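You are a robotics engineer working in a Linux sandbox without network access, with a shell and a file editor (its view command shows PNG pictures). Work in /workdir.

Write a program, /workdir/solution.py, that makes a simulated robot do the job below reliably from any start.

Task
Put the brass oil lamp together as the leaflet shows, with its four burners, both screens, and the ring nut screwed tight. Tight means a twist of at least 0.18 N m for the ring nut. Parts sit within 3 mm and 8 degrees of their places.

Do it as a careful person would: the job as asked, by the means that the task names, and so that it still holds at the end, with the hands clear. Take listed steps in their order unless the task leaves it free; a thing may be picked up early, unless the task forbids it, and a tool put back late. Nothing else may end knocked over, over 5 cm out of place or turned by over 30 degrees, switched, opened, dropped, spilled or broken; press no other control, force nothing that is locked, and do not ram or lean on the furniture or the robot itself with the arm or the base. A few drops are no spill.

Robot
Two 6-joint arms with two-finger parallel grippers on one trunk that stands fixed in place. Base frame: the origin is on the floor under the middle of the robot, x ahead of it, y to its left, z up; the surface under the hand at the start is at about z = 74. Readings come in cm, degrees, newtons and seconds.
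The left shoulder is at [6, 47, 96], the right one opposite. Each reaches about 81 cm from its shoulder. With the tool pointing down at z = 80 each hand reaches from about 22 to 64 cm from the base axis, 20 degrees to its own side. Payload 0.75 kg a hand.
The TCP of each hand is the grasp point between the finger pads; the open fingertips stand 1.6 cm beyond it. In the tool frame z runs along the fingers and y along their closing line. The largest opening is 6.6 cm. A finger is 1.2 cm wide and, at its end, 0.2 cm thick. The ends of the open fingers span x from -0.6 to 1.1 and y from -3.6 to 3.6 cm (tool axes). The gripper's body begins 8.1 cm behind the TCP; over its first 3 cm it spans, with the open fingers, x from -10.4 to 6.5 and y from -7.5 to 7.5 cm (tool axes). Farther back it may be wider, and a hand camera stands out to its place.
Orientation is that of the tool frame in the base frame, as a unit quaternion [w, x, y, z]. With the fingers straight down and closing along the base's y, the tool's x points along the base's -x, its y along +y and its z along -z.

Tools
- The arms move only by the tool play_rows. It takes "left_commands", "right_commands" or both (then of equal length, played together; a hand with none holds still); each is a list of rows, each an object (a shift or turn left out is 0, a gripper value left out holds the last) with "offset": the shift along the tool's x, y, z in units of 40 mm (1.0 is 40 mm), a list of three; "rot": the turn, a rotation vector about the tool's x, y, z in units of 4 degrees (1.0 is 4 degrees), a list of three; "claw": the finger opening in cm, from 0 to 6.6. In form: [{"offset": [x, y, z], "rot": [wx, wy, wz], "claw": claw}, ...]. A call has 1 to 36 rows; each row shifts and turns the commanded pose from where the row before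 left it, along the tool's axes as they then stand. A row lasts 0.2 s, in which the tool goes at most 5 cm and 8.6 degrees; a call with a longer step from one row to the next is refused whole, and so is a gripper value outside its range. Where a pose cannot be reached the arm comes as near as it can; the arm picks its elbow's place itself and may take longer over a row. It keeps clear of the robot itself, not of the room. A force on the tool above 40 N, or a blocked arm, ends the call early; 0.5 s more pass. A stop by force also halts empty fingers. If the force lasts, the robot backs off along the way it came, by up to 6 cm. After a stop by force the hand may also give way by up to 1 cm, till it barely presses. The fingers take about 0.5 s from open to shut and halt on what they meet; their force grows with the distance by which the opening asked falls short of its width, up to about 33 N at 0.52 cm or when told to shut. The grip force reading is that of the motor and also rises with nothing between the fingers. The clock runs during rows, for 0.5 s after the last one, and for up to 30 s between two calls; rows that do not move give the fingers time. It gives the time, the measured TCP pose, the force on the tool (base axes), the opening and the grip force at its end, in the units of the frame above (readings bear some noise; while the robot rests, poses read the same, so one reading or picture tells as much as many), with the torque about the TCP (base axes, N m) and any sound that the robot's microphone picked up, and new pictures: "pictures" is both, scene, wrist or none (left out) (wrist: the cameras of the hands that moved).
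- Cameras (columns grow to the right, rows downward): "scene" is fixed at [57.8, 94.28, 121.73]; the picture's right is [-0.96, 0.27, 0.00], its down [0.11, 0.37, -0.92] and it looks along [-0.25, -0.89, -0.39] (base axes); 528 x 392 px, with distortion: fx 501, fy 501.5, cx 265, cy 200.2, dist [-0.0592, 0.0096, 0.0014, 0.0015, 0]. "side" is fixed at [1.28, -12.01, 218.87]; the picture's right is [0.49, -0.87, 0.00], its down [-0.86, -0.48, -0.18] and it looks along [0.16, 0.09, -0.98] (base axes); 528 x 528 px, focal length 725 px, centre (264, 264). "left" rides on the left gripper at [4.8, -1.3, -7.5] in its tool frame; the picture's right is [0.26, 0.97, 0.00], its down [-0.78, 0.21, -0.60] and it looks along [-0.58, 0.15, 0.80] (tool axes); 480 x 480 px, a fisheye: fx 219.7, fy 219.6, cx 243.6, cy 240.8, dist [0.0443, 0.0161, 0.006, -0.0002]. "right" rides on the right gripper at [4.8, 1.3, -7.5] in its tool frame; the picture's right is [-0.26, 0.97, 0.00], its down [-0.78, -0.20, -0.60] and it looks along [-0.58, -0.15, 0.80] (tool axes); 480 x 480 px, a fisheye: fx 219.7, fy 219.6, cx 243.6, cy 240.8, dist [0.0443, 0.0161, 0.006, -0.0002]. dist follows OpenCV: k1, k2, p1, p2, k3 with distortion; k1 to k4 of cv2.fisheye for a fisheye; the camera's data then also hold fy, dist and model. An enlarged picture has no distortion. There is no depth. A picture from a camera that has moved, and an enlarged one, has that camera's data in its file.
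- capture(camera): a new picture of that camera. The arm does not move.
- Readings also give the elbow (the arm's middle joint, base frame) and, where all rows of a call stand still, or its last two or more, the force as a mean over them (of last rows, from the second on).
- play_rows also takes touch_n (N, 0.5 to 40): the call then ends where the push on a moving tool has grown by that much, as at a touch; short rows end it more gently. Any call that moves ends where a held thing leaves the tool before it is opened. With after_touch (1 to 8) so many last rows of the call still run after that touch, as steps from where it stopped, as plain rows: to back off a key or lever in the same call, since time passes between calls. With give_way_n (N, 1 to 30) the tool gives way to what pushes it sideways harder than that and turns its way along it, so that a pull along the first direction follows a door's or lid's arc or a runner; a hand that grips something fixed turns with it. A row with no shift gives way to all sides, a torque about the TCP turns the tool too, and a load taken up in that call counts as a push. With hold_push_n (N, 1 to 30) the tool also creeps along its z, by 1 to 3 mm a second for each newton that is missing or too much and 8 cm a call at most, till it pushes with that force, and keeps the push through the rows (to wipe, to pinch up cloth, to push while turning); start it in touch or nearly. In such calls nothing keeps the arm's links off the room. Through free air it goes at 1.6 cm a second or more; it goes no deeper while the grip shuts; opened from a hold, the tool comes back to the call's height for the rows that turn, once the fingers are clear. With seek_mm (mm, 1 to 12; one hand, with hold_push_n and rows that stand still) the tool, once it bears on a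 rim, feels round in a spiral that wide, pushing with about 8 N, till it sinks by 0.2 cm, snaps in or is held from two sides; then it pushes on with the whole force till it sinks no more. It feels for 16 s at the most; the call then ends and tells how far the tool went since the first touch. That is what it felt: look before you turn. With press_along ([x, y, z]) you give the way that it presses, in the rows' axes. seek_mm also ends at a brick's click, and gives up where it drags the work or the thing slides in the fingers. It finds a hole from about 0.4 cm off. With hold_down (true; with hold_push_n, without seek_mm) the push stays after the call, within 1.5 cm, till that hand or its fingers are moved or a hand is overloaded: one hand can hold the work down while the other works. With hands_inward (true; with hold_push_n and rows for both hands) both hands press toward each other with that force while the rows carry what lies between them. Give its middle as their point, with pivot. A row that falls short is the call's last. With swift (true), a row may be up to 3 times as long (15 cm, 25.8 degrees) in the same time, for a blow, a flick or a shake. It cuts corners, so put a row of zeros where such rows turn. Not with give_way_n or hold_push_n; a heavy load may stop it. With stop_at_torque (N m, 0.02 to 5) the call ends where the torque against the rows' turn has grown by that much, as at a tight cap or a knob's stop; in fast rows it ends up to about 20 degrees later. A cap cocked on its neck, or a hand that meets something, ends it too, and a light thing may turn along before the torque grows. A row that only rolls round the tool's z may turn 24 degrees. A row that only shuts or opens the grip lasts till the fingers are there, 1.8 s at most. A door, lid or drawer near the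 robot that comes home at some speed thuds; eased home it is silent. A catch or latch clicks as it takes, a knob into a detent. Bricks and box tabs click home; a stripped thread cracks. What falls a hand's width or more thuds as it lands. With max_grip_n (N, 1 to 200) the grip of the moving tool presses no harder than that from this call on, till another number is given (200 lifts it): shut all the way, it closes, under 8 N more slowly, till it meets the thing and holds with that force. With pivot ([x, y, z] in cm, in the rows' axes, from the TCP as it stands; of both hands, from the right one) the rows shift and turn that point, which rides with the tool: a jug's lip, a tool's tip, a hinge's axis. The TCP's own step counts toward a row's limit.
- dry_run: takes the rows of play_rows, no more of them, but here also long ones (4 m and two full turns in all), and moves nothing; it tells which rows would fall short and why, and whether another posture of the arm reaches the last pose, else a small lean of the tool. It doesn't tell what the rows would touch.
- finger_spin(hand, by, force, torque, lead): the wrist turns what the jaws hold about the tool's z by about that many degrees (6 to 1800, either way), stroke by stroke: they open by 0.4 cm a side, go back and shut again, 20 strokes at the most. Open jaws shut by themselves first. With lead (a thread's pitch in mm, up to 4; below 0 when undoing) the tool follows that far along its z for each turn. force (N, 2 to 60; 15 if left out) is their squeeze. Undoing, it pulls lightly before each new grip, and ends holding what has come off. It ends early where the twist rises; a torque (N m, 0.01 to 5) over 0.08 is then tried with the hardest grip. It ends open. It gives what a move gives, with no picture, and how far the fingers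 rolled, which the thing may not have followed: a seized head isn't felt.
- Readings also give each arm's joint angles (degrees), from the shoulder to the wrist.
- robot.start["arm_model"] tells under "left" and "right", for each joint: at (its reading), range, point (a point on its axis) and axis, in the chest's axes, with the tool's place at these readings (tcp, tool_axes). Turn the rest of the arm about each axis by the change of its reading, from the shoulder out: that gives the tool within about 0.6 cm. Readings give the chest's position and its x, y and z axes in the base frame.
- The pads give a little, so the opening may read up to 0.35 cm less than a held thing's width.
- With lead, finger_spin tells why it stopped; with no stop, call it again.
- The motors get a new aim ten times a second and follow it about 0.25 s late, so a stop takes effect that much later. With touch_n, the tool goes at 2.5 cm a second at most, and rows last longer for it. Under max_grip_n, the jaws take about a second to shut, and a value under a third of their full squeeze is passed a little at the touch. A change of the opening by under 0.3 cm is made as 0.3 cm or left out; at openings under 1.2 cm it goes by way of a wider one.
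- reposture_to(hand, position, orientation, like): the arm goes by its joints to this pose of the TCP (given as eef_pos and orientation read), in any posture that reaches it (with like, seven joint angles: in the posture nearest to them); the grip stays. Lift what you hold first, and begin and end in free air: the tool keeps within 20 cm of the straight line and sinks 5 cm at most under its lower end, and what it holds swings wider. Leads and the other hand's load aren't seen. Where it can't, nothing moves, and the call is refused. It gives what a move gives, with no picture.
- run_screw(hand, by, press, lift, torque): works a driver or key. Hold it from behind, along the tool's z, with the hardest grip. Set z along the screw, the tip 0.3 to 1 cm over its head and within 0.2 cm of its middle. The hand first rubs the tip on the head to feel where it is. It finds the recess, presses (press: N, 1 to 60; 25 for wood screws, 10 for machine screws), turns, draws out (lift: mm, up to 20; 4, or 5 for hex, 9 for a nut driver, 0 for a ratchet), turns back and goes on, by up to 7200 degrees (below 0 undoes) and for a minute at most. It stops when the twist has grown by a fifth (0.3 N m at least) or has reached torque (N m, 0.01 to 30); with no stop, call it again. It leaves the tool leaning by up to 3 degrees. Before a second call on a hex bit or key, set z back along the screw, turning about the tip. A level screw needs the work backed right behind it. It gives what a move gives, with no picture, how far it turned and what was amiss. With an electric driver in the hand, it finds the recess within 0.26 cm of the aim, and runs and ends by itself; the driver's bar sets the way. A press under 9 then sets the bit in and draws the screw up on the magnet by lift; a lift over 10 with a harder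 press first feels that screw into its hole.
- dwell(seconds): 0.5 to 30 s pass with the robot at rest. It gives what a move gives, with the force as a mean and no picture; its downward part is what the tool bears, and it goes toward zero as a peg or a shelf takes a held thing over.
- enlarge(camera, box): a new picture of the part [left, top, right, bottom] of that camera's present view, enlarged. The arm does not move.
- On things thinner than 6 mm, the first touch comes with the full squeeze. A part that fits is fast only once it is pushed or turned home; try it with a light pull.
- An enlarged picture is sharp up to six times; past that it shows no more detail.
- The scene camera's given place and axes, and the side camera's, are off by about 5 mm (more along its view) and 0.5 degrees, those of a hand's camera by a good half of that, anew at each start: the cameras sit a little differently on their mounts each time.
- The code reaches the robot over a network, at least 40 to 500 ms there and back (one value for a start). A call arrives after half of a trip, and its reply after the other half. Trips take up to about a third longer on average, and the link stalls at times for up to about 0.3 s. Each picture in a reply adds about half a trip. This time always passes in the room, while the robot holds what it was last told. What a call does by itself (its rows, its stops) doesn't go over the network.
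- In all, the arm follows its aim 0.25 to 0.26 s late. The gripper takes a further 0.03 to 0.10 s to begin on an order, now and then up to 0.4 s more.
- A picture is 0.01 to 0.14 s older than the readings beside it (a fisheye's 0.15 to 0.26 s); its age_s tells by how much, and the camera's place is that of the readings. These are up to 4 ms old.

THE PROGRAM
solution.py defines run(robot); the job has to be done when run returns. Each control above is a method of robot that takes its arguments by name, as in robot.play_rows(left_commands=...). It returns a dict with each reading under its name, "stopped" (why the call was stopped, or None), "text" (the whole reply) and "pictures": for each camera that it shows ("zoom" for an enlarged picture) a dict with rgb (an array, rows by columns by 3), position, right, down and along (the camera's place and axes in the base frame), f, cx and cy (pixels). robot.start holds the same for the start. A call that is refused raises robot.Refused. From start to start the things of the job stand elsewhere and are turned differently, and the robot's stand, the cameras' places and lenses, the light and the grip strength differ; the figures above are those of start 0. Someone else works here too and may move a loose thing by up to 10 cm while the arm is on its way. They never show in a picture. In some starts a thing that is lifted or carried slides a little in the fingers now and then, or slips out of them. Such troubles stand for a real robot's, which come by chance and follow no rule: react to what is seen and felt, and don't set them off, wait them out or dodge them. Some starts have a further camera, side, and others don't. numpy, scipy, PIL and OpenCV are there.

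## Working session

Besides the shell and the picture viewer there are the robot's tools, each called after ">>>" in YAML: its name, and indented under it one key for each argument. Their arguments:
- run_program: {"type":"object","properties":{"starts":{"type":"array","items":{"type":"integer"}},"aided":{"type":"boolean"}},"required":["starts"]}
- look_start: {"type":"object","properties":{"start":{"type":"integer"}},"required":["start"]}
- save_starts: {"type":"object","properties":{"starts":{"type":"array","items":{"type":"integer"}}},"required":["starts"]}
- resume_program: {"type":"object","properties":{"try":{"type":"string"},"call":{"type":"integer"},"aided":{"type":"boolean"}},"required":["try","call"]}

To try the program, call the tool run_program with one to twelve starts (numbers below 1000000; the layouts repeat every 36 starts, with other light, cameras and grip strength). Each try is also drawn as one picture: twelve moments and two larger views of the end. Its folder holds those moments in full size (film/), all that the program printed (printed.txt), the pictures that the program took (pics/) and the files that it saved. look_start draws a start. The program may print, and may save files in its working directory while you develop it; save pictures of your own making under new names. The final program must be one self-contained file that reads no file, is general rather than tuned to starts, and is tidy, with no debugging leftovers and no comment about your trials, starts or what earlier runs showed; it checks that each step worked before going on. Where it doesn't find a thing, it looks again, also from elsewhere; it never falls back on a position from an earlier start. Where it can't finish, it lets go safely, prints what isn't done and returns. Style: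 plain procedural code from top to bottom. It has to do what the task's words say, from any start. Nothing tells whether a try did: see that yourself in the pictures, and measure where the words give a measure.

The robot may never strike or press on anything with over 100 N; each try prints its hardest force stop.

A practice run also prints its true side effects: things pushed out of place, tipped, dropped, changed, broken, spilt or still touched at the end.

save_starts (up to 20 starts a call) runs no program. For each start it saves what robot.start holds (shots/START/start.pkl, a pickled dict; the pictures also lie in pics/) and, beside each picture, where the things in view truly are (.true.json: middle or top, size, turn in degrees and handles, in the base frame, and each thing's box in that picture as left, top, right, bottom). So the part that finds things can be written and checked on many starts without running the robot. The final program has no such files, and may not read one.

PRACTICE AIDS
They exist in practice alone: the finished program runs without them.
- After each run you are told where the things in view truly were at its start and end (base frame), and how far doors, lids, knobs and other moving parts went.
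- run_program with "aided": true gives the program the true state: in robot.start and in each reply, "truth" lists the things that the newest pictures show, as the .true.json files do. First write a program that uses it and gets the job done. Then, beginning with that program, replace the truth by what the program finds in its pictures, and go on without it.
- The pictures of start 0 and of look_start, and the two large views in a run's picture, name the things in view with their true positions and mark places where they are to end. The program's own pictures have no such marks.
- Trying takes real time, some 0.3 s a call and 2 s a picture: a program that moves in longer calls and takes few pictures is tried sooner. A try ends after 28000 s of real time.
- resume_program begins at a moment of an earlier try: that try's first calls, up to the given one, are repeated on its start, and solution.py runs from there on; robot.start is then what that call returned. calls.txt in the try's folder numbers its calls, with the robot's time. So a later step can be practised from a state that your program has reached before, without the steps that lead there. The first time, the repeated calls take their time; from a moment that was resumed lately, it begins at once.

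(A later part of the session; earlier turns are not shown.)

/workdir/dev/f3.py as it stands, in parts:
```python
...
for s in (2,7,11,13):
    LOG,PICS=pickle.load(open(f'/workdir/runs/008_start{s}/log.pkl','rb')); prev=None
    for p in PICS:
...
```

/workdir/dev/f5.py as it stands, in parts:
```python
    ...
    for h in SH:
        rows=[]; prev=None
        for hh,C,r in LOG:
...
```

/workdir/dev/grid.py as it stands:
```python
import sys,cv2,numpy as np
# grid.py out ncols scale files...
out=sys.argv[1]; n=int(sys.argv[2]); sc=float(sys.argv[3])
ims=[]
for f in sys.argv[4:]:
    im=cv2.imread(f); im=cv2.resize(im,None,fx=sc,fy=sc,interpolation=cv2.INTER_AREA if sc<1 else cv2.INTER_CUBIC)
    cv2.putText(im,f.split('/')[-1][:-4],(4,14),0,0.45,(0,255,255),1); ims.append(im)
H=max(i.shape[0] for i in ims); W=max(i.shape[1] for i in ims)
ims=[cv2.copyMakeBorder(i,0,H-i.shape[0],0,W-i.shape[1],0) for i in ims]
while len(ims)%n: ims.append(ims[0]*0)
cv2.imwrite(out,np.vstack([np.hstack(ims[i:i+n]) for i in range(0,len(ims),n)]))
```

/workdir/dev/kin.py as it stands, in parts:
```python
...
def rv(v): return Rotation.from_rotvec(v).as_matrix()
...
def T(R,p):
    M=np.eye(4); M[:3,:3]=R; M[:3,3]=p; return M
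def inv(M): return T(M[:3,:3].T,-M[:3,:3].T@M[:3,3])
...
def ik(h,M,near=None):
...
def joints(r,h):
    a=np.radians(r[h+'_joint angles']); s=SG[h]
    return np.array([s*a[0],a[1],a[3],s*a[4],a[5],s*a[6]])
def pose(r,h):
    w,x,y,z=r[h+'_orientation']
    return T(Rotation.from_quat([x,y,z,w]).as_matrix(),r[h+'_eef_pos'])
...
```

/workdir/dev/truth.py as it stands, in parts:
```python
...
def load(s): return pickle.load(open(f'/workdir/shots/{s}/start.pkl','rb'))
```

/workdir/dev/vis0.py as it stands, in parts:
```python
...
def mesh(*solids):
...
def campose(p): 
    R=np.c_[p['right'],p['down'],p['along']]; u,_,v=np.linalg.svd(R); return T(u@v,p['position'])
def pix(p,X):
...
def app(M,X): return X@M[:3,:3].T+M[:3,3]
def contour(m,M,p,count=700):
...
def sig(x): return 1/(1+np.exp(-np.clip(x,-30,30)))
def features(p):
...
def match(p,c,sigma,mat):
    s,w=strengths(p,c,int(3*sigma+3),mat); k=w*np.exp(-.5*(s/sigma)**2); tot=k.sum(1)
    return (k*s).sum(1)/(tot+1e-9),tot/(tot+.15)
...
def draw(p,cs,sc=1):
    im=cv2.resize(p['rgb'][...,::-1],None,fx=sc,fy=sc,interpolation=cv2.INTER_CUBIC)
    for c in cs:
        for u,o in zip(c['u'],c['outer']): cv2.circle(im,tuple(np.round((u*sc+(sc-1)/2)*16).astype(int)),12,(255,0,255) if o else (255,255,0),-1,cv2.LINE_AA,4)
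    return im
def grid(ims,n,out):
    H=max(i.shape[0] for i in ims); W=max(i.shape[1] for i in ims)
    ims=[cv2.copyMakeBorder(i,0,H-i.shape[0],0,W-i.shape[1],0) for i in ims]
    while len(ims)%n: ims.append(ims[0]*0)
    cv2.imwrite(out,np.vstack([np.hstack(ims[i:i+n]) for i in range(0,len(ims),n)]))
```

```bash
cd /workdir/dev; sed -i 's/rows=\[\]; prev=None/rows=[]; prev=None; mv=np.zeros(6)/' f5.py; python f5.py; python f4.py | head -9
```

```text
008_start2 left 27 slope [[0.0, -0.61, 0.09, 0.23, 0.06, 6.79], [-0.03, 0.34, 0.26, 0.01, -0.15, 0.44]] res [0.21 0.52 0.26 0.25 0.3  0.25]
    + [-0.06 -0.68 -0.01  0.11 -0.26  0.21] [0.17 0.19 0.24 0.23 0.28 0.18] - [-0.06  0.66  0.6   0.14  0.04  0.71]
008_start2 right 26 slope [[-0.14, -0.57, 0.09, 0.12, -0.03, 6.39], [-0.34, 0.51, -0.05, 0.48, 0.09, -0.31]] res [0.2  0.8  0.3  0.48 0.26 0.4 ]
    + [-0.41 -0.54 -0.42  0.55  0.07 -0.33] [0.08 0.2  0.22 1.01 0.28 0.63] - [-0.16  1.36  0.24  0.46  0.34 -0.14]
008_start7 left 26 slope [[-0.01, -0.24, 0.06, 0.35, 0.01, 3.59], [0.16, 0.15, 0.04, -0.41, 0.06, 0.14]] res [0.22 0.73 0.55 0.36 0.37 0.32]
    + [ 0.06 -0.85  0.1  -0.44 -0.02 -0.17] [0.12 0.43 0.2  0.41 0.43 0.29] - [ 0.11  0.63  0.4  -0.52  0.31  0.32]
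008_start7 right 26 slope [[0.0, -0.42, 0.12, 0.5, -0.06, 7.08], [-0.23, 0.25, 0.03, 0.21, 0.16, -0.35]] res [0.2  0.76 0.25 0.22 0.28 0.22]
    + [-0.18 -0.59 -0.44  0.04 -0.11 -0.54] [0.09 0.13 0.27 0.24 0.25 0.23] - [-0.15  1.13  0.43  0.21  0.41 -0.1 ]
008_start11 left 26 slope [[0.15, -0.37, 0.04, 0.81, -0.0, 5.01], [0.16, 0.25, 0.07, -0.14, -0.03, -0.01]] res [0.17 0.85 0.49 0.34 0.34 0.35]
    + [ 0.07 -0.68  0.13 -0.19 -0.32 -0.42] [0.21 0.37 0.46 0.35 0.38 0.33] - [0.03 0.51 0.17 0.2  0.23 0.11]
008_start11 right 26 slope [[0.15, -0.12, 0.13, 0.69, -0.01, 6.0], [-0.01, 0.1, 0.03, 0.08, 0.04, -0.12]] res [0.2  0.81 0.33 0.32 0.31 0.35]
    + [ 0.03 -0.57 -0.4  -0.45 -0.21 -0.34] [0.21 0.28 0.24 0.39 0.17 0.36] - [0.01 1.1  0.44 0.15 0.26 0.11]
007_start5 left 12 slope [[-0.32, 0.36, 0.09, 45.63, 0.19, -20.34], [0.01, -0.71, -0.49, -11.25, 1.33, 10.91]] res [ 0.19  0.61  0.21 22.95  0.51 23.25]
    + [   nan  -1.33  -0.59 -57.91    nan    nan] [  nan  0.51  0.22 22.88   nan   nan] - [  nan  0.86   nan   nan  1.39 57.96]
007_start5 right 16 slope [[0.16, -0.26, -0.11, -8.98, -0.76, 13.13], [0.09, -3.01, -0.67, -0.94, 1.43, 1.03]] res [0.12 1.92 0.49 4.61 2.28 4.56]
    + [  nan -1.   -0.26   nan   nan  2.79] [ nan 1.95 0.51  nan  nan 9.27] - [  nan   nan   nan -2.4   0.49   nan]
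mode 0
2 left 22 cost 53 off [ 0.32 -0.17  0.44 -1.28 -0.6   4.84] mnt [ 0.21 -0.01  0.12  0.2  -0.14 -0.09] c  b  res 0.14 0.21
2 right 21 cost 50 off [-0.23  0.45 -0.47 -0.01  0.99  3.55] mnt [-0.46 -0.04 -0.12  0.14 -0.08 -0.  ] c  b  res 0.16 0.24
7 left 21 cost 93 off [ 0.31  0.21 -0.01 -0.58  0.38 -0.12] mnt [ 0.17  0.19  0.04 -0.05  0.1   0.05] c  b  res 0.25 0.28
7 right 20 cost 105 off [ 0.05  1.77 -2.25 -2.05  3.73 -1.95] mnt [-0.08  0.13  0.69  0.05  0.18  0.11] c  b  res 0.3 0.26
11 left 21 cost 68 off [-0.66  0.7  -0.74  1.78  0.7   0.32] mnt [ 0.07  0.1  -0.28  0.07 -0.32 -0.2 ] c  b  res 0.22 0.3
11 right 18 cost 184 off [ 1.95  0.27 -0.   -4.91 -0.89 -2.66] mnt [ 0.05  0.13 -0.49 -0.25 -0.08 -0.09] c  b  res 0.31 0.55
13 left 22 cost 100 off [-0.86  1.2  -1.18  3.31  2.05 -0.66] mnt [ 0.14  0.09  0.14 -0.11  0.07  0.03] c  b  res 0.2 0.24
13 right 17 cost 82 off [-0.34  0.35 -0.5  -0.16  1.43  0.11] mnt [ 0.25  0.18 -0.    0.06  0.07  0.03] c  b  res 0.22 0.33
numpy/_core/fromnumeric.py:3860: RuntimeWarning: Mean of empty slice.
  return _methods._mean(a, axis=axis, dtype=dtype,
numpy/_core/_methods.py:144: RuntimeWarning: invalid value encountered in scalar divide
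  ret = ret.dtype.type(ret / rcount)
numpy/_core/_methods.py:222: RuntimeWarning: Degrees of freedom <= 0 for slice
  ret = _var(a, axis=axis, dtype=dtype, out=out, ddof=ddof,
numpy/_core/_methods.py:180: RuntimeWarning: invalid value encountered in divide
  arrmean = um.true_divide(arrmean, div, out=arrmean,
numpy/_core/_methods.py:214: RuntimeWarning: invalid value encountered in scalar divide
  ret = ret.dtype.type(ret / rcount)
```

View /workdir/dev/g.png

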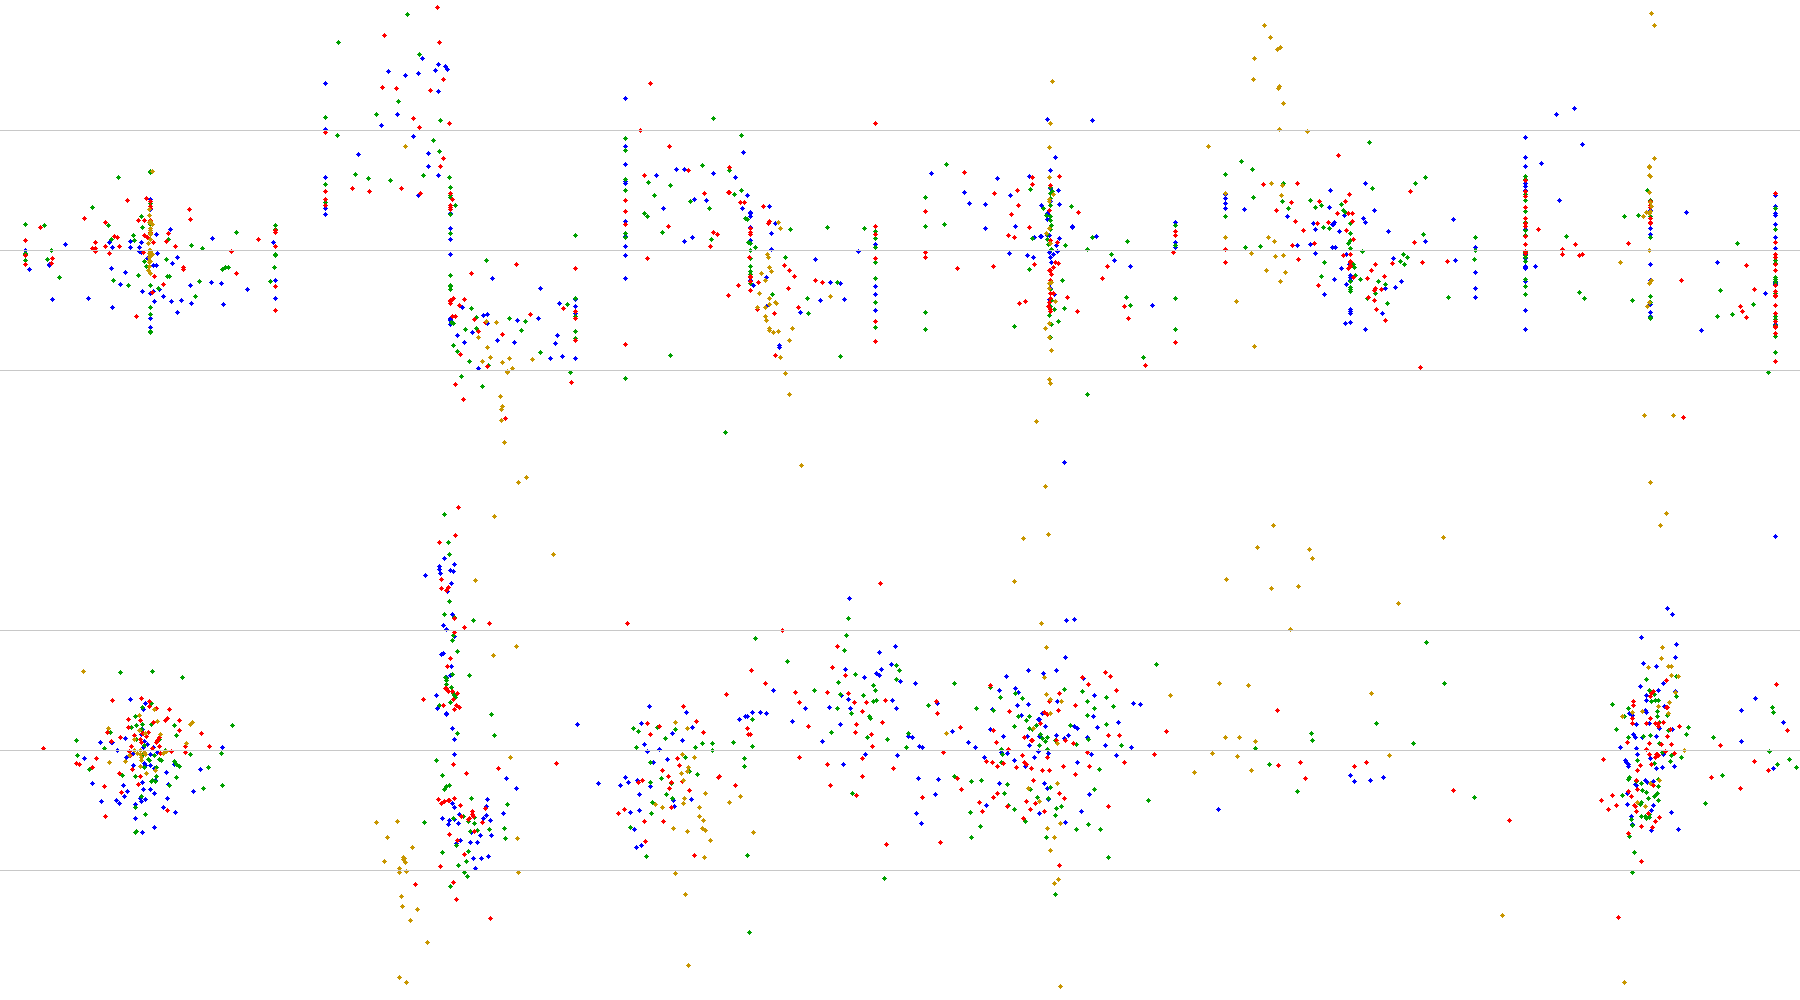

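```bash
cd /workdir/dev; cat e1.py | head -60; ls ../runs/006_start3 | head -30
```

```text
def run(robot):
    init(robot); t0=time.time()
    th={t['name']:np.array(t['centre']) for t in robot.start['truth']}
    def snap(cam,name):
        t=time.time(); r=robot.capture(camera=cam); p=r['pictures'][cam]; print(name,'cap',time.time()-t)
        cv2.imwrite(name+'.png',p['rgb'][...,::-1]); return p
    def zoom(cam,u,hh,name):
        t=time.time(); r=robot.enlarge(camera=cam,box=[int(u[0]-hh),int(u[1]-hh),int(u[0]+hh),int(u[1]+hh)]); p=r['pictures']['zoom']
        print(name,u,hh,time.time()-t,{k:v for k,v in p.items() if k!='rgb'},p['rgb'].shape)
        cv2.imwrite(name+'.png',p['rgb'][...,::-1]); return p
    # grippers looking at each other
    goj(robot,'left',down([35,22,108],-90,50))
    goj(robot,'right',down([40,-8,106],0,0))
    p=snap('left','look_r'); print({k:v for k,v in p.items() if k!='rgb'})
    zoom('left',proj(p,[42,-8,113])[0],90,'look_r_z')
    zoom('left',proj(p,[40,-8,107])[0],40,'look_r_z2')
    go(robot,'right',CMD['right'],claw=0.0); go(robot,'right',CMD['right'])
    zoom('left',proj(p,[40,-8,107])[0],40,'look_r_z3')
    p2=snap('right','closed_r'); zoom('right',proj(p2,pose(LAST['r'],'right')[:3,3])[0],60,'closed_r_z')
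    go(robot,'right',down([40,-8,106],-90,0),claw=3.)
    zoom('left',proj(p,[42,-8,113])[0],90,'look_r_z4')
    zoom('left',proj(p,[40,-8,107])[0],40,'look_r_z5')
    go(robot,'right',down([40,-8,106],90,0))
    zoom('left',proj(p,[42,-8,113])[0],90,'look_r_z6')
    # joint steps
    for h in ('left',):
        goj(robot,h,down([40,15,100],-40,30))
        q=ik(h,CMD[h])
        for j in range(6):
            for st in [1.5,.2,.1,-.2,-.2,-.2,-.2,-.2,-.2,-1.5,1.3]:
                q[j]+=np.radians(st); r=play(robot,h,[fk(h,q)]*2)
                print(j,st,np.round(np.degrees(ik(h,pose(r,h))-q),2),r[h+'_wrist_force'],r[h+'_torque'])
    pickle.dump(LOG,open('log.pkl','wb')); print('wall',t0,time.time())
calls.txt
closed_r.png
closed_r_z.png
film
film.png
log.pkl
look_r.png
look_r_z.png
look_r_z2.png
look_r_z3.png
look_r_z4.png
look_r_z5.png
look_r_z6.png
pics
printed.txt
solution.py
```

```bash
cd /workdir/dev; python - <<'E'
from kin import *
np.set_printoptions(precision=2,suppress=True,linewidth=200)
LOG=pickle.load(open('/workdir/runs/006_start3/log.pkl','rb'))
L=[x for x in LOG if x[0]=='left'][-67:]
q0=ik('left',L[0][1])
for h,C,r in L[:46]:
    j=joints(r,h); print(np.degrees(ik(h,C)-q0),np.degrees(ik(h,pose(r,h))-q0),np.degrees(j-q0),r[h+'_torque'])
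E
```

```text
[0. 0. 0. 0. 0. 0.] [ 0.35 -0.89  0.64 -1.02  0.14  0.99] [ 0.35 -0.83  0.54 -0.88  0.09  0.94] [0.17, 0.23, 0.01]
[1.5 0.  0.  0.  0.  0. ] [ 1.5  -0.74  0.49 -0.89 -0.    0.58] [ 1.45 -0.63  0.34 -0.88  0.09  0.54] [0.1, 0.05, -0.03]
[ 1.7  0.   0.   0.  -0.  -0. ] [ 1.66 -0.77  0.47  0.06 -0.02 -0.15] [ 1.65 -0.63  0.34  0.02  0.09 -0.16] [-0.13, -0.05, -0.01]
[ 1.8  0.   0.  -0.   0.   0. ] [ 1.65 -0.72  0.31  0.05  0.09 -0.14] [ 1.65 -0.63  0.24  0.02  0.09 -0.16] [-0.05, -0.03, 0.01]
[ 1.6  0.   0.  -0.   0.   0. ] [ 1.66 -0.72  0.3  -0.1   0.05 -0.05] [ 1.65 -0.63  0.24  0.02  0.09 -0.16] [-0.1, 0.0, -0.03]
[ 1.4  0.   0.  -0.   0.   0. ] [ 1.49 -0.72  0.38 -0.14 -0.18  0.05] [ 1.45 -0.63  0.24 -0.18 -0.01  0.14] [0.27, 0.18, 0.03]
[ 1.2 -0.   0.   0.   0.  -0. ] [ 1.27 -0.74  0.37 -0.17 -0.18 -0.05] [ 1.25 -0.63  0.24 -0.18 -0.01  0.04] [0.14, 0.2, -0.02]
[ 1.  0.  0.  0.  0. -0.] [ 1.07 -0.64  0.21 -0.09  0.02  0.1 ] [ 1.05 -0.63  0.24 -0.08 -0.01  0.14] [-0.16, -0.22, 0.0]
[ 0.8  0.   0.   0.   0.  -0. ] [ 0.84 -0.64  0.24  0.03 -0.01 -0.05] [ 0.85 -0.63  0.14 -0.08 -0.01  0.04] [-0.07, 0.01, -0.04]
[ 0.6  0.  -0.  -0.   0.   0. ] [ 0.64 -0.66  0.28  0.03 -0.07 -0.25] [ 0.65 -0.63  0.14  0.02  0.09 -0.26] [-0.26, -0.12, 0.0]
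[-0.9 -0.   0.   0.   0.   0. ] [-0.97 -0.71  0.32  0.25  0.   -0.36] [-0.95 -0.63  0.14  0.22  0.09 -0.36] [-0.22, -0.13, -0.01]
[0.4 0.  0.  0.  0.  0. ] [ 0.35 -0.63  0.21 -0.71  0.1   0.35] [ 0.35 -0.53  0.14 -0.68  0.09  0.34] [0.17, 0.14, -0.02]
[ 0.4  1.5 -0.   0.   0.   0. ] [ 0.39  0.7   0.26 -0.35 -0.23  0.31] [ 0.35  0.77  0.14 -0.48 -0.01  0.34] [0.15, 0.23, 0.02]
[ 0.4  1.7  0.   0.   0.  -0. ] [ 0.46  1.08  0.16 -0.83 -0.04  0.49] [ 0.45  1.17  0.04 -0.78 -0.11  0.64] [0.04, -0.06, -0.01]
[0.4 1.8 0.  0.  0.  0. ] [ 0.47  1.09  0.14 -0.84 -0.03  0.5 ] [ 0.45  1.17  0.04 -0.78 -0.11  0.64] [0.06, -0.02, 0.03]
[ 0.4  1.6 -0.   0.   0.  -0. ] [ 0.51  1.11  0.13 -0.86 -0.03  0.55] [ 0.55  1.17  0.04 -0.88 -0.11  0.64] [-0.13, -0.26, -0.02]
[0.4 1.4 0.  0.  0.  0. ] [ 0.52  1.05  0.23 -0.86 -0.08  0.56] [ 0.55  1.17  0.04 -0.88  0.09  0.64] [-0.13, -0.22, 0.0]
[ 0.4  1.2 -0.   0.   0.  -0. ] [ 0.52  1.04  0.24 -0.55 -0.07  0.5 ] [ 0.55  1.17  0.04 -0.48  0.09  0.44] [0.17, 0.23, 0.05]
[ 0.4  1.   0.  -0.  -0.   0. ] [ 0.52  1.06  0.2  -0.55 -0.07  0.5 ] [ 0.55  1.17  0.04 -0.48  0.09  0.44] [-0.16, -0.11, -0.01]
[ 0.4  0.8 -0.   0.   0.  -0. ] [ 0.49  1.03  0.26 -0.53 -0.08  0.46] [ 0.45  1.17  0.04 -0.48  0.19  0.44] [0.1, 0.16, 0.0]
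[ 0.4  0.6  0.   0.   0.  -0. ] [ 0.5   1.03  0.21 -0.54 -0.04  0.48] [ 0.45  1.17 -0.06 -0.48  0.19  0.44] [-0.04, -0.01, 0.02]
[ 0.4 -0.9  0.   0.   0.  -0. ] [ 0.49 -0.01  0.08 -0.46 -0.12  0.41] [ 0.45 -0.03  0.04 -0.58 -0.01  0.54] [0.13, 0.19, 0.02]
[ 0.4  0.4 -0.  -0.   0.   0. ] [ 0.48 -0.03  0.1  -0.32 -0.1   0.37] [ 0.45 -0.03  0.04 -0.38 -0.01  0.44] [-0.22, -0.15, 0.04]
[ 0.4  0.4  1.5 -0.   0.   0. ] [ 0.44 -0.08  1.41 -0.45 -0.14  0.26] [ 0.45 -0.03  1.24 -0.58 -0.01  0.44] [-0.08, 0.0, 0.0]
[ 0.4  0.4  1.7 -0.   0.   0. ] [ 0.48 -0.1   1.68 -0.59 -0.16  0.32] [ 0.45  0.07  1.54 -0.58 -0.01  0.44] [0.12, 0.22, 0.04]
[ 0.4  0.4  1.8  0.   0.  -0. ] [ 0.5  -0.02  1.78 -0.67 -0.07  0.61] [ 0.45  0.07  1.74 -0.48 -0.01  0.44] [0.13, 0.18, 0.01]
[0.4 0.4 1.6 0.  0.  0. ] [ 0.49 -0.03  1.81 -0.66 -0.09  0.6 ] [ 0.45  0.07  1.74 -0.48 -0.01  0.44] [-0.19, -0.15, -0.01]
[0.4 0.4 1.4 0.  0.  0. ] [ 0.45 -0.06  1.88 -0.48 -0.08  0.46] [ 0.45  0.07  1.64 -0.48  0.19  0.44] [-0.2, -0.15, 0.02]
[0.4 0.4 1.2 0.  0.  0. ] [ 0.49 -0.05  1.54 -0.53  0.25  0.54] [ 0.45  0.07  1.34 -0.48  0.49  0.44] [-0.2, -0.2, -0.02]
[ 0.4  0.4  1.   0.   0.  -0. ] [ 0.49 -0.1   1.57 -0.52 -0.27  0.45] [ 0.45  0.07  1.34 -0.48 -0.01  0.44] [0.14, 0.3, 0.0]
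[0.4 0.4 0.8 0.  0.  0. ] [ 0.49 -0.08  1.52 -0.52 -0.23  0.45] [ 0.45  0.07  1.24 -0.48 -0.01  0.44] [-0.13, -0.06, -0.05]
[ 0.4  0.4  0.6  0.   0.  -0. ] [ 0.46 -0.03  1.02 -0.45  0.11  0.4 ] [ 0.45  0.07  0.84 -0.48  0.19  0.44] [-0.21, -0.16, -0.02]
[ 0.4  0.4 -0.9 -0.   0.  -0. ] [ 0.39 -0.   -0.37 -0.39  0.04  0.21] [ 0.45  0.07 -0.46 -0.58  0.19  0.44] [0.24, 0.19, 0.0]
[ 0.4  0.4  0.4 -0.   0.   0. ] [ 0.44  0.01  0.09 -0.52  0.05  0.29] [ 0.45  0.07 -0.06 -0.58  0.09  0.44] [-0.1, -0.09, -0.01]
[0.4 0.4 0.4 1.5 0.  0. ] [ 0.46  0.04  0.26  1.23  0.12 -0.14] [ 0.45  0.07  0.24  1.22  0.09 -0.16] [-0.04, 0.04, -0.02]
[0.4 0.4 0.4 1.7 0.  0. ] [ 0.45  0.04  0.3   1.24  0.08 -0.16] [ 0.45  0.07  0.24  1.22  0.09 -0.16] [0.09, 0.2, 0.01]
[ 0.4  0.4  0.4  1.8  0.  -0. ] [ 0.45  0.03  0.37  1.24  0.01 -0.17] [ 0.45  0.07  0.24  1.22  0.09 -0.16] [0.06, 0.16, 0.01]
[0.4 0.4 0.4 1.6 0.  0. ] [ 0.38  0.01  0.43  1.29 -0.03 -0.26] [ 0.45  0.07  0.34  1.22  0.09 -0.16] [0.03, 0.07, 0.02]
[ 0.4  0.4  0.4  1.4  0.  -0. ] [ 0.4   0.05  0.37  1.21  0.1  -0.2 ] [ 0.45  0.07  0.34  1.22  0.09 -0.16] [-0.01, 0.07, -0.01]
[0.4 0.4 0.4 1.2 0.  0. ] [ 0.25  0.08  0.41  1.32  0.04 -0.4 ] [ 0.25  0.07  0.34  1.42  0.09 -0.46] [0.0, 0.1, 0.0]
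[ 0.4  0.4  0.4  1.   0.  -0. ] [ 0.23  0.03  0.48  0.75 -0.05 -0.28] [ 0.25  0.17  0.34  0.62  0.09 -0.16] [-0.08, -0.17, -0.06]
[ 0.4  0.4  0.4  0.8  0.  -0. ] [ 0.23  0.03  0.48  0.75 -0.05 -0.28] [ 0.25  0.17  0.34  0.62  0.09 -0.16] [-0.09, -0.18, -0.05]
[ 0.4  0.4  0.4  0.6  0.  -0. ] [ 0.26  0.09  0.37  0.65  0.1  -0.19] [ 0.25  0.17  0.34  0.62  0.09 -0.16] [-0.05, -0.15, 0.0]
[ 0.4  0.4  0.4 -0.9  0.  -0. ] [ 0.31  0.05  0.44 -1.27  0.22 -0.01] [ 0.25  0.17  0.34 -1.18  0.29 -0.06] [0.0, -0.11, -0.01]
[ 0.4  0.4  0.4  0.4  0.  -0. ] [ 0.33  0.05  0.44  0.2   0.04 -0.15] [ 0.25  0.17  0.34  0.32  0.19 -0.26] [0.14, 0.19, 0.03]
[0.4 0.4 0.4 0.4 1.5 0. ] [ 0.26  0.12  0.34  0.06  1.69 -0.1 ] [ 0.25  0.17  0.34  0.12  1.69 -0.06] [-0.11, -0.28, -0.04]
```

```bash
cd /workdir; python dev/grid.py dev/g.png 3 1.2 runs/006_start1/look_r_z.png runs/006_start1/look_r_z4.png runs/006_start1/look_r_z6.png runs/006_start1/look_r_z2.png runs/006_start1/look_r_z3.png runs/006_start1/look_r_z5.png; python dev/grid.py dev/g2.png 3 1.2 runs/008_start7/right_fing66.png runs/008_start7/right_fing30.png runs/008_start7/right_fing15.png runs/008_start7/right_fingfull66.png runs/008_start7/right_fingfull30.png runs/008_start7/right_fingfull15.png
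```

```text
(no output)
```

View /workdir/dev/g.png

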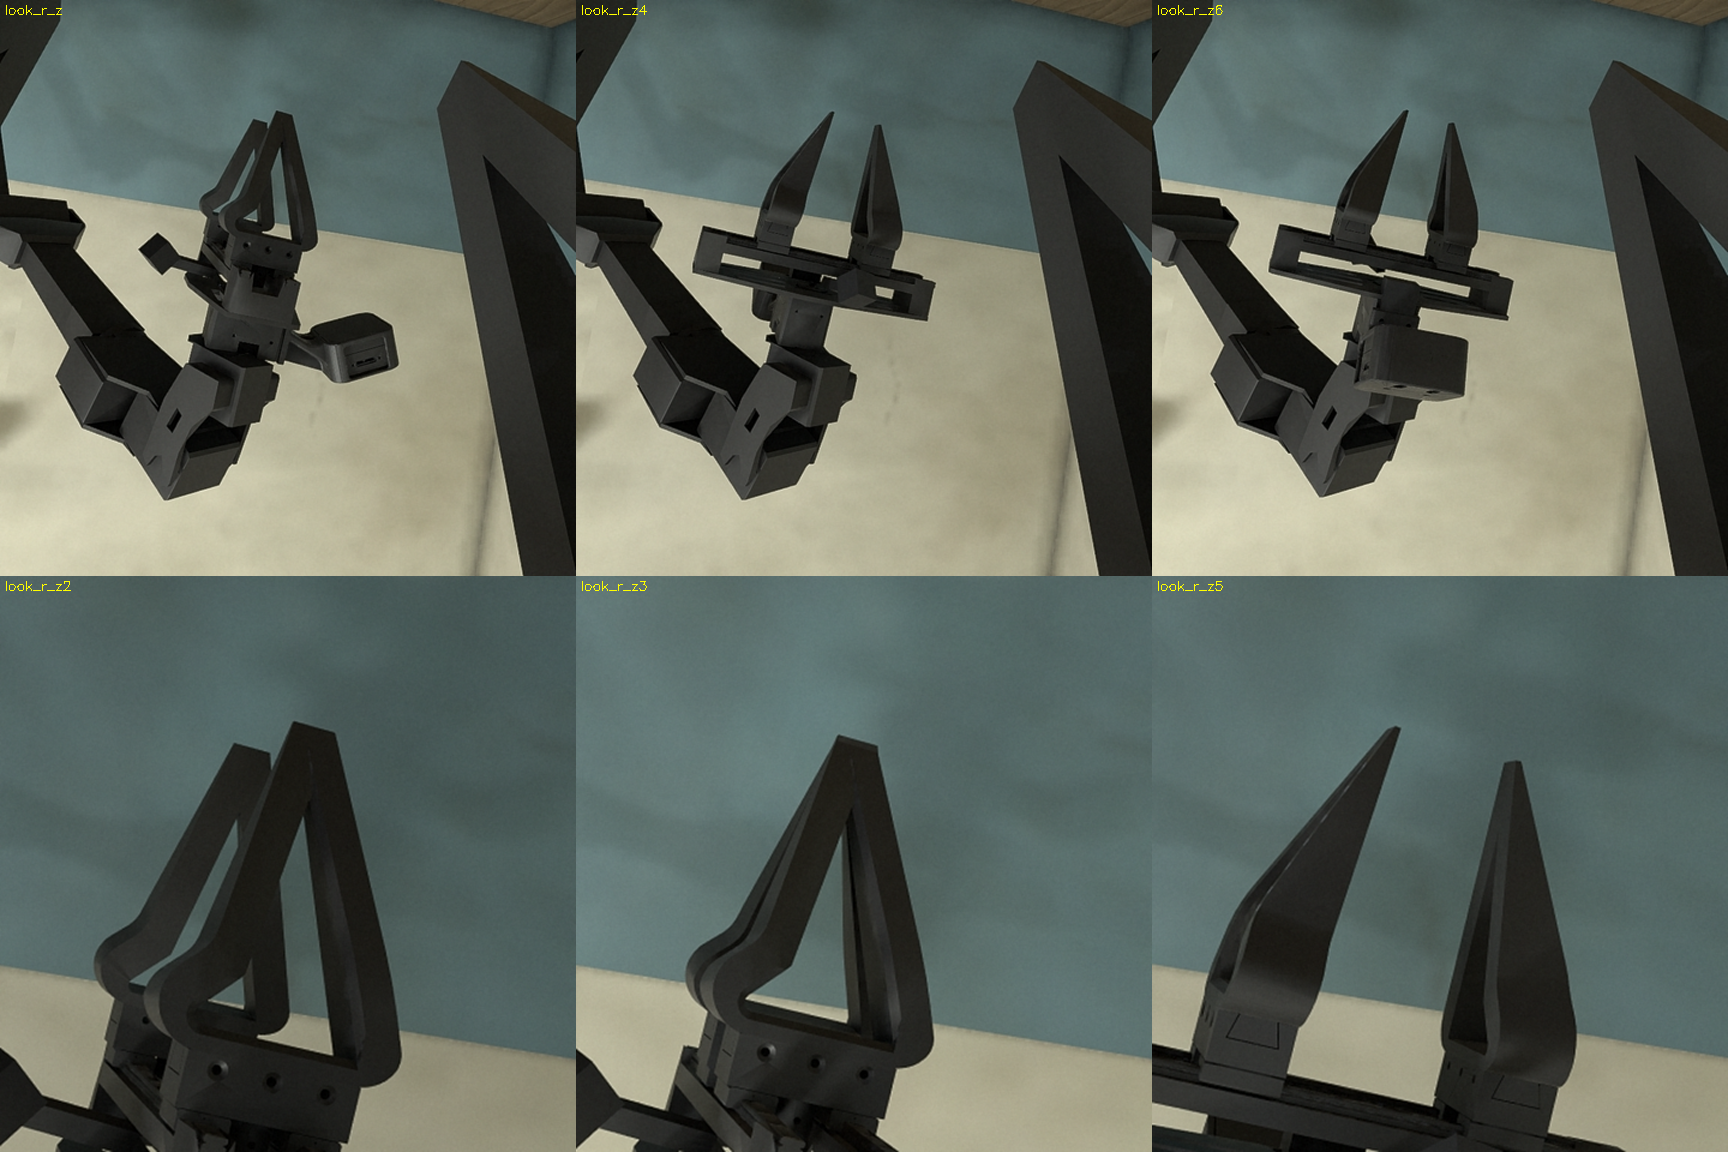

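View /workdir/dev/g2.png

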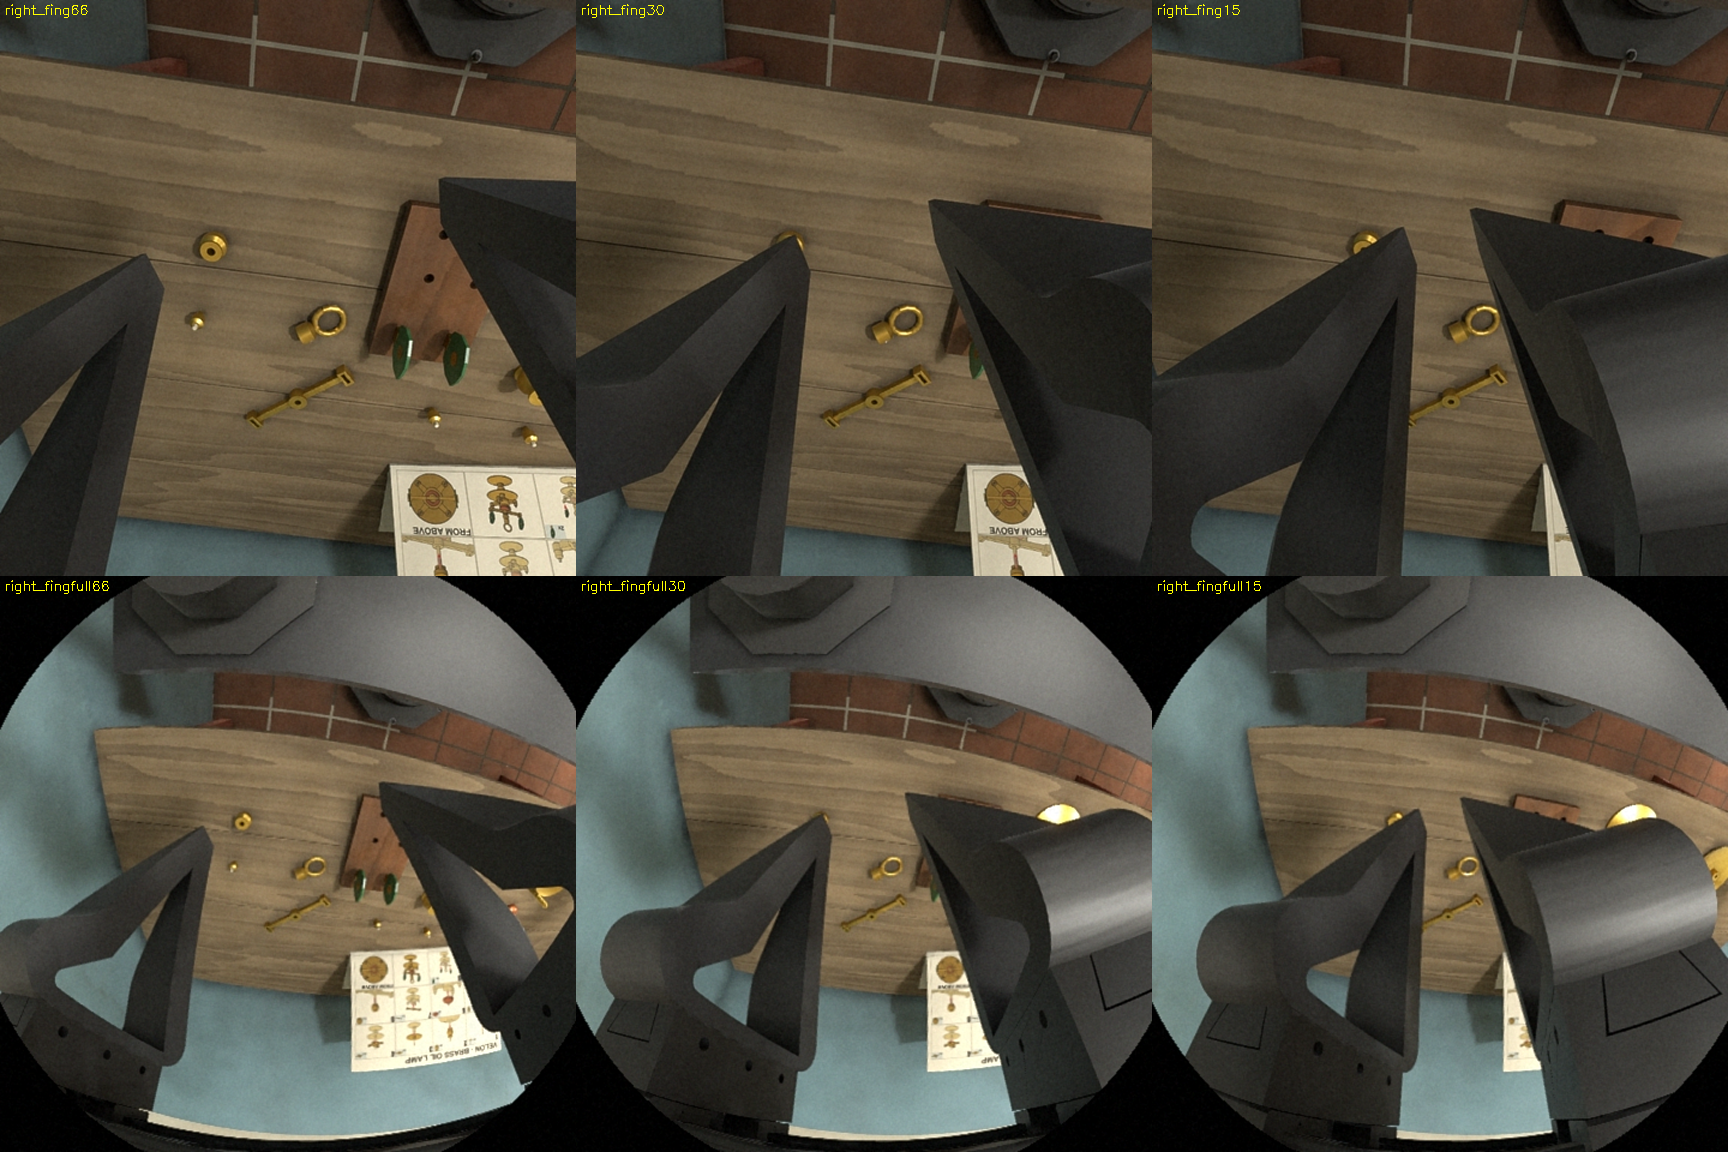

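```bash
cd /workdir; python - <<'E'
import cv2,numpy as np,pickle
ims=[]
for s in range(36):
    p=pickle.load(open(f'shots/{s}/start.pkl','rb'))['pictures']['right']
    im=cv2.resize(p['rgb'][...,::-1],(240,240),interpolation=cv2.INTER_AREA); cv2.putText(im,str(s),(4,16),0,.6,(0,255,255),2); ims.append(im)
cv2.imwrite('dev/g.png',np.vstack([np.hstack(ims[i:i+9]) for i in range(0,36,9)]))
print({k:v for k,v in p.items() if k!='rgb'})
E
```

```text
{'position': array([ 38.95, -22.38, 105.85]), 'right': array([ 0.2538,  0.9673, -0.009 ]), 'down': array([ 0.7827, -0.1999,  0.5894]), 'along': array([ 0.5683, -0.1567, -0.8078]), 'f': 219.7, 'cx': 243.6, 'cy': 240.8, 'fy': 219.6, 'dist': array([ 0.0443,  0.0161,  0.006 , -0.0002]), 'model': 'fisheye', 'age_s': 0.213}
```

View /workdir/dev/g.png

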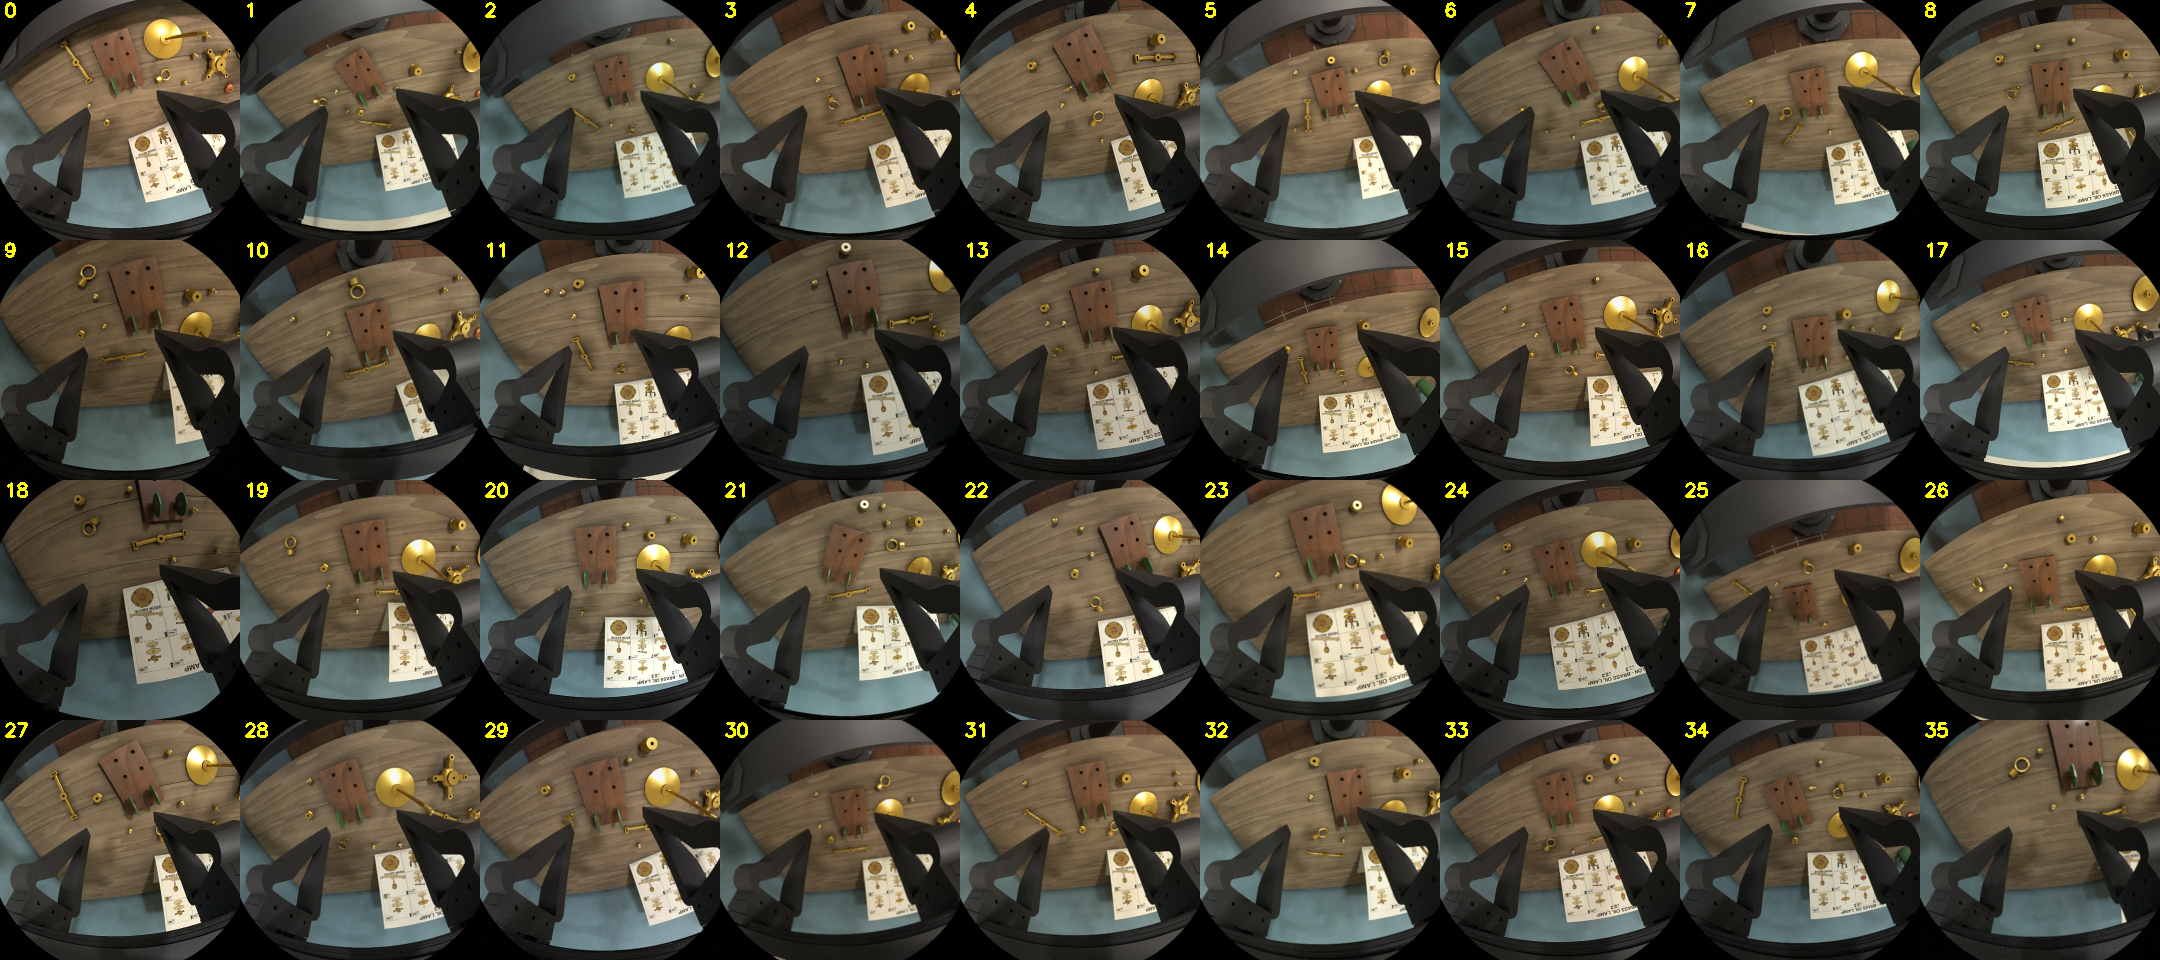

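```bash
cd /workdir/dev; cat > f6.py <<'E'
from vis0 import *
np.set_printoptions(precision=2,suppress=True,linewidth=200)
Q=dict(z0=1.6,xa0=.85,xb0=-.35,ya0=0.,yb0=.2,xa1=2.6,xb1=-1.9,ya1=.65,yb1=2.0)
def finger(q,side,w):
    g=type('o',(),q)
    secs=[(-4.,g.xa1,g.xb1,g.ya1,g.yb1),(g.z0,g.xa0,g.xb0,g.ya0,g.yb0),(g.z0,.25,.25,.1,.1)]
    R=np.array([[(xa,yb+w/2,z),(xb,yb+w/2,z),(xb,ya+w/2,z),(xa,ya+w/2,z)] for z,xa,xb,ya,yb in secs])
    return R if side>0 else (R*[1,-1,1])[:,::-1]
def hand(q,w): return mesh(finger(q,1,w),finger(q,-1,w))
V=[]
for s in (2,7,11,13):
    LOG,PICS=pickle.load(open(f'/workdir/runs/008_start{s}/log.pkl','rb'))
    for p in PICS:
        if 'fing' in p['name'] and 'full' not in p['name']:
            h=p['cam']; features(p); im=p['lab']; 
            p['dark']=sig((.25-np.log((im[...,0]+8)/(im[...,2]+8)))/.06)*sig((75-im.mean(2))/8)
            V.append((s,h,p,inv(campose(p))@pose(p['read'],h),p['read'][h+'_gripper_width']))
            if s==2: print(h,p['name'],V[-1][4],inv(V[-1][3])[:3,3])
keys=list(Q); groups=sorted({v[:2] for v in V}); X={g:np.zeros(7) for g in groups}
def Mof(M,x): 
    K=inv(M); return inv(T(rv(x[3:6])@K[:3,:3],K[:3,3]+x[:3]))
for sg in (16,12,9,7,5,4,3,2,2,1.5,1.5):
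    n=len(keys)+7*len(groups); H=np.zeros((n,n)); b=np.zeros(n); ims=[]; rr=[]
    for s,h,p,M0,w in V:
        x=X[s,h]; M=Mof(M0,x); m=hand(Q,w+x[6]); c=contour(m,M,p)
        k=c['outer']&(c['X'][:,2]>-2.5); c={a:v[k] for a,v in c.items()}
        r,wt=match(p,c,sg,'dark'); J=np.zeros((len(r),n))
        def at(m,M): return ((pix(p,app(M,m['V'][c['ia']]*(1-c['t'])+m['V'][c['ib']]*c['t']))-c['u'])*c['n']).sum(1)
        for i,kk in enumerate(keys): J[:,i]=at(hand({**Q,kk:Q[kk]+1e-3},w+x[6]),M)*1e3
        o=len(keys)+7*groups.index((s,h))
        for i in range(6): J[:,o+i]=at(m,Mof(M0,x+np.eye(7)[i]*1e-4))*1e4
        J[:,o+6]=at(hand(Q,w+x[6]+1e-3),M)*1e3
        wt=wt/sg**2/10; H+=J.T@(J*wt[:,None]); b+=J.T@(wt*r); rr.append(np.sqrt((wt*r*r).sum()/wt.sum())); ims.append(draw(p,[c]))
    pr=np.r_[1/np.array([.02]+[.3]*8)**2,np.tile(1/np.array([.25]*3+[.005]*3+[.03])**2,len(groups))]
    cur=np.r_[[Q['z0']-1.6],np.zeros(8),np.concatenate([X[g] for g in groups])]
    d=np.linalg.solve(H+np.diag(pr),b-pr*cur)
    for i,kk in enumerate(keys): Q[kk]+=d[i]
    for j,g in enumerate(groups): X[g]+=d[len(keys)+7*j:][:7]
print({k:round(float(v),3) for k,v in Q.items()},np.mean(rr))
for g in groups: print(g,X[g][:3],np.degrees(X[g][3:6]),X[g][6].round(3))
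grid(ims[6:12],3,'g.png')
E
python f6.py
```

```text
left left_fing66 6.6 [ 4.78 -1.28 -7.4 ]
left left_fing30 3.0 [ 4.74 -1.27 -7.43]
left left_fing15 1.5 [ 4.74 -1.3  -7.45]
right right_fing66 6.6 [ 4.87  1.22 -7.43]
right right_fing30 3.0 [ 4.85  1.24 -7.45]
right right_fing15 1.5 [ 4.85  1.24 -7.44]
{'z0': 1.601, 'xa0': 0.892, 'xb0': -0.107, 'ya0': -0.008, 'yb0': 0.168, 'xa1': 2.002, 'xb1': -2.134, 'ya1': 0.561, 'yb1': 2.669} 0.40012908
(2, 'left') [0.16 0.18 0.27] [ 0.08  0.03 -0.06] -0.008
(2, 'right') [ 0.24 -0.39  0.03] [0.   0.03 0.16] -0.016
(7, 'left') [-0.19  0.2  -0.07] [-0.17  0.01 -0.19] 0.01
(7, 'right') [-0.35 -0.21  0.37] [-0.04 -0.03  0.04] 0.022
(11, 'left') [ 0.11  0.04 -0.2 ] [0.09 0.12 0.05] -0.001
(11, 'right') [ 0.27  0.03 -0.48] [ 0.09 -0.15  0.03] -0.012
(13, 'left') [-0.07  0.11 -0.03] [-0.07 -0.05 -0.31] 0.003
(13, 'right') [-0.17  0.26 -0.1 ] [-0.02  0.02  0.03] 0.001
```

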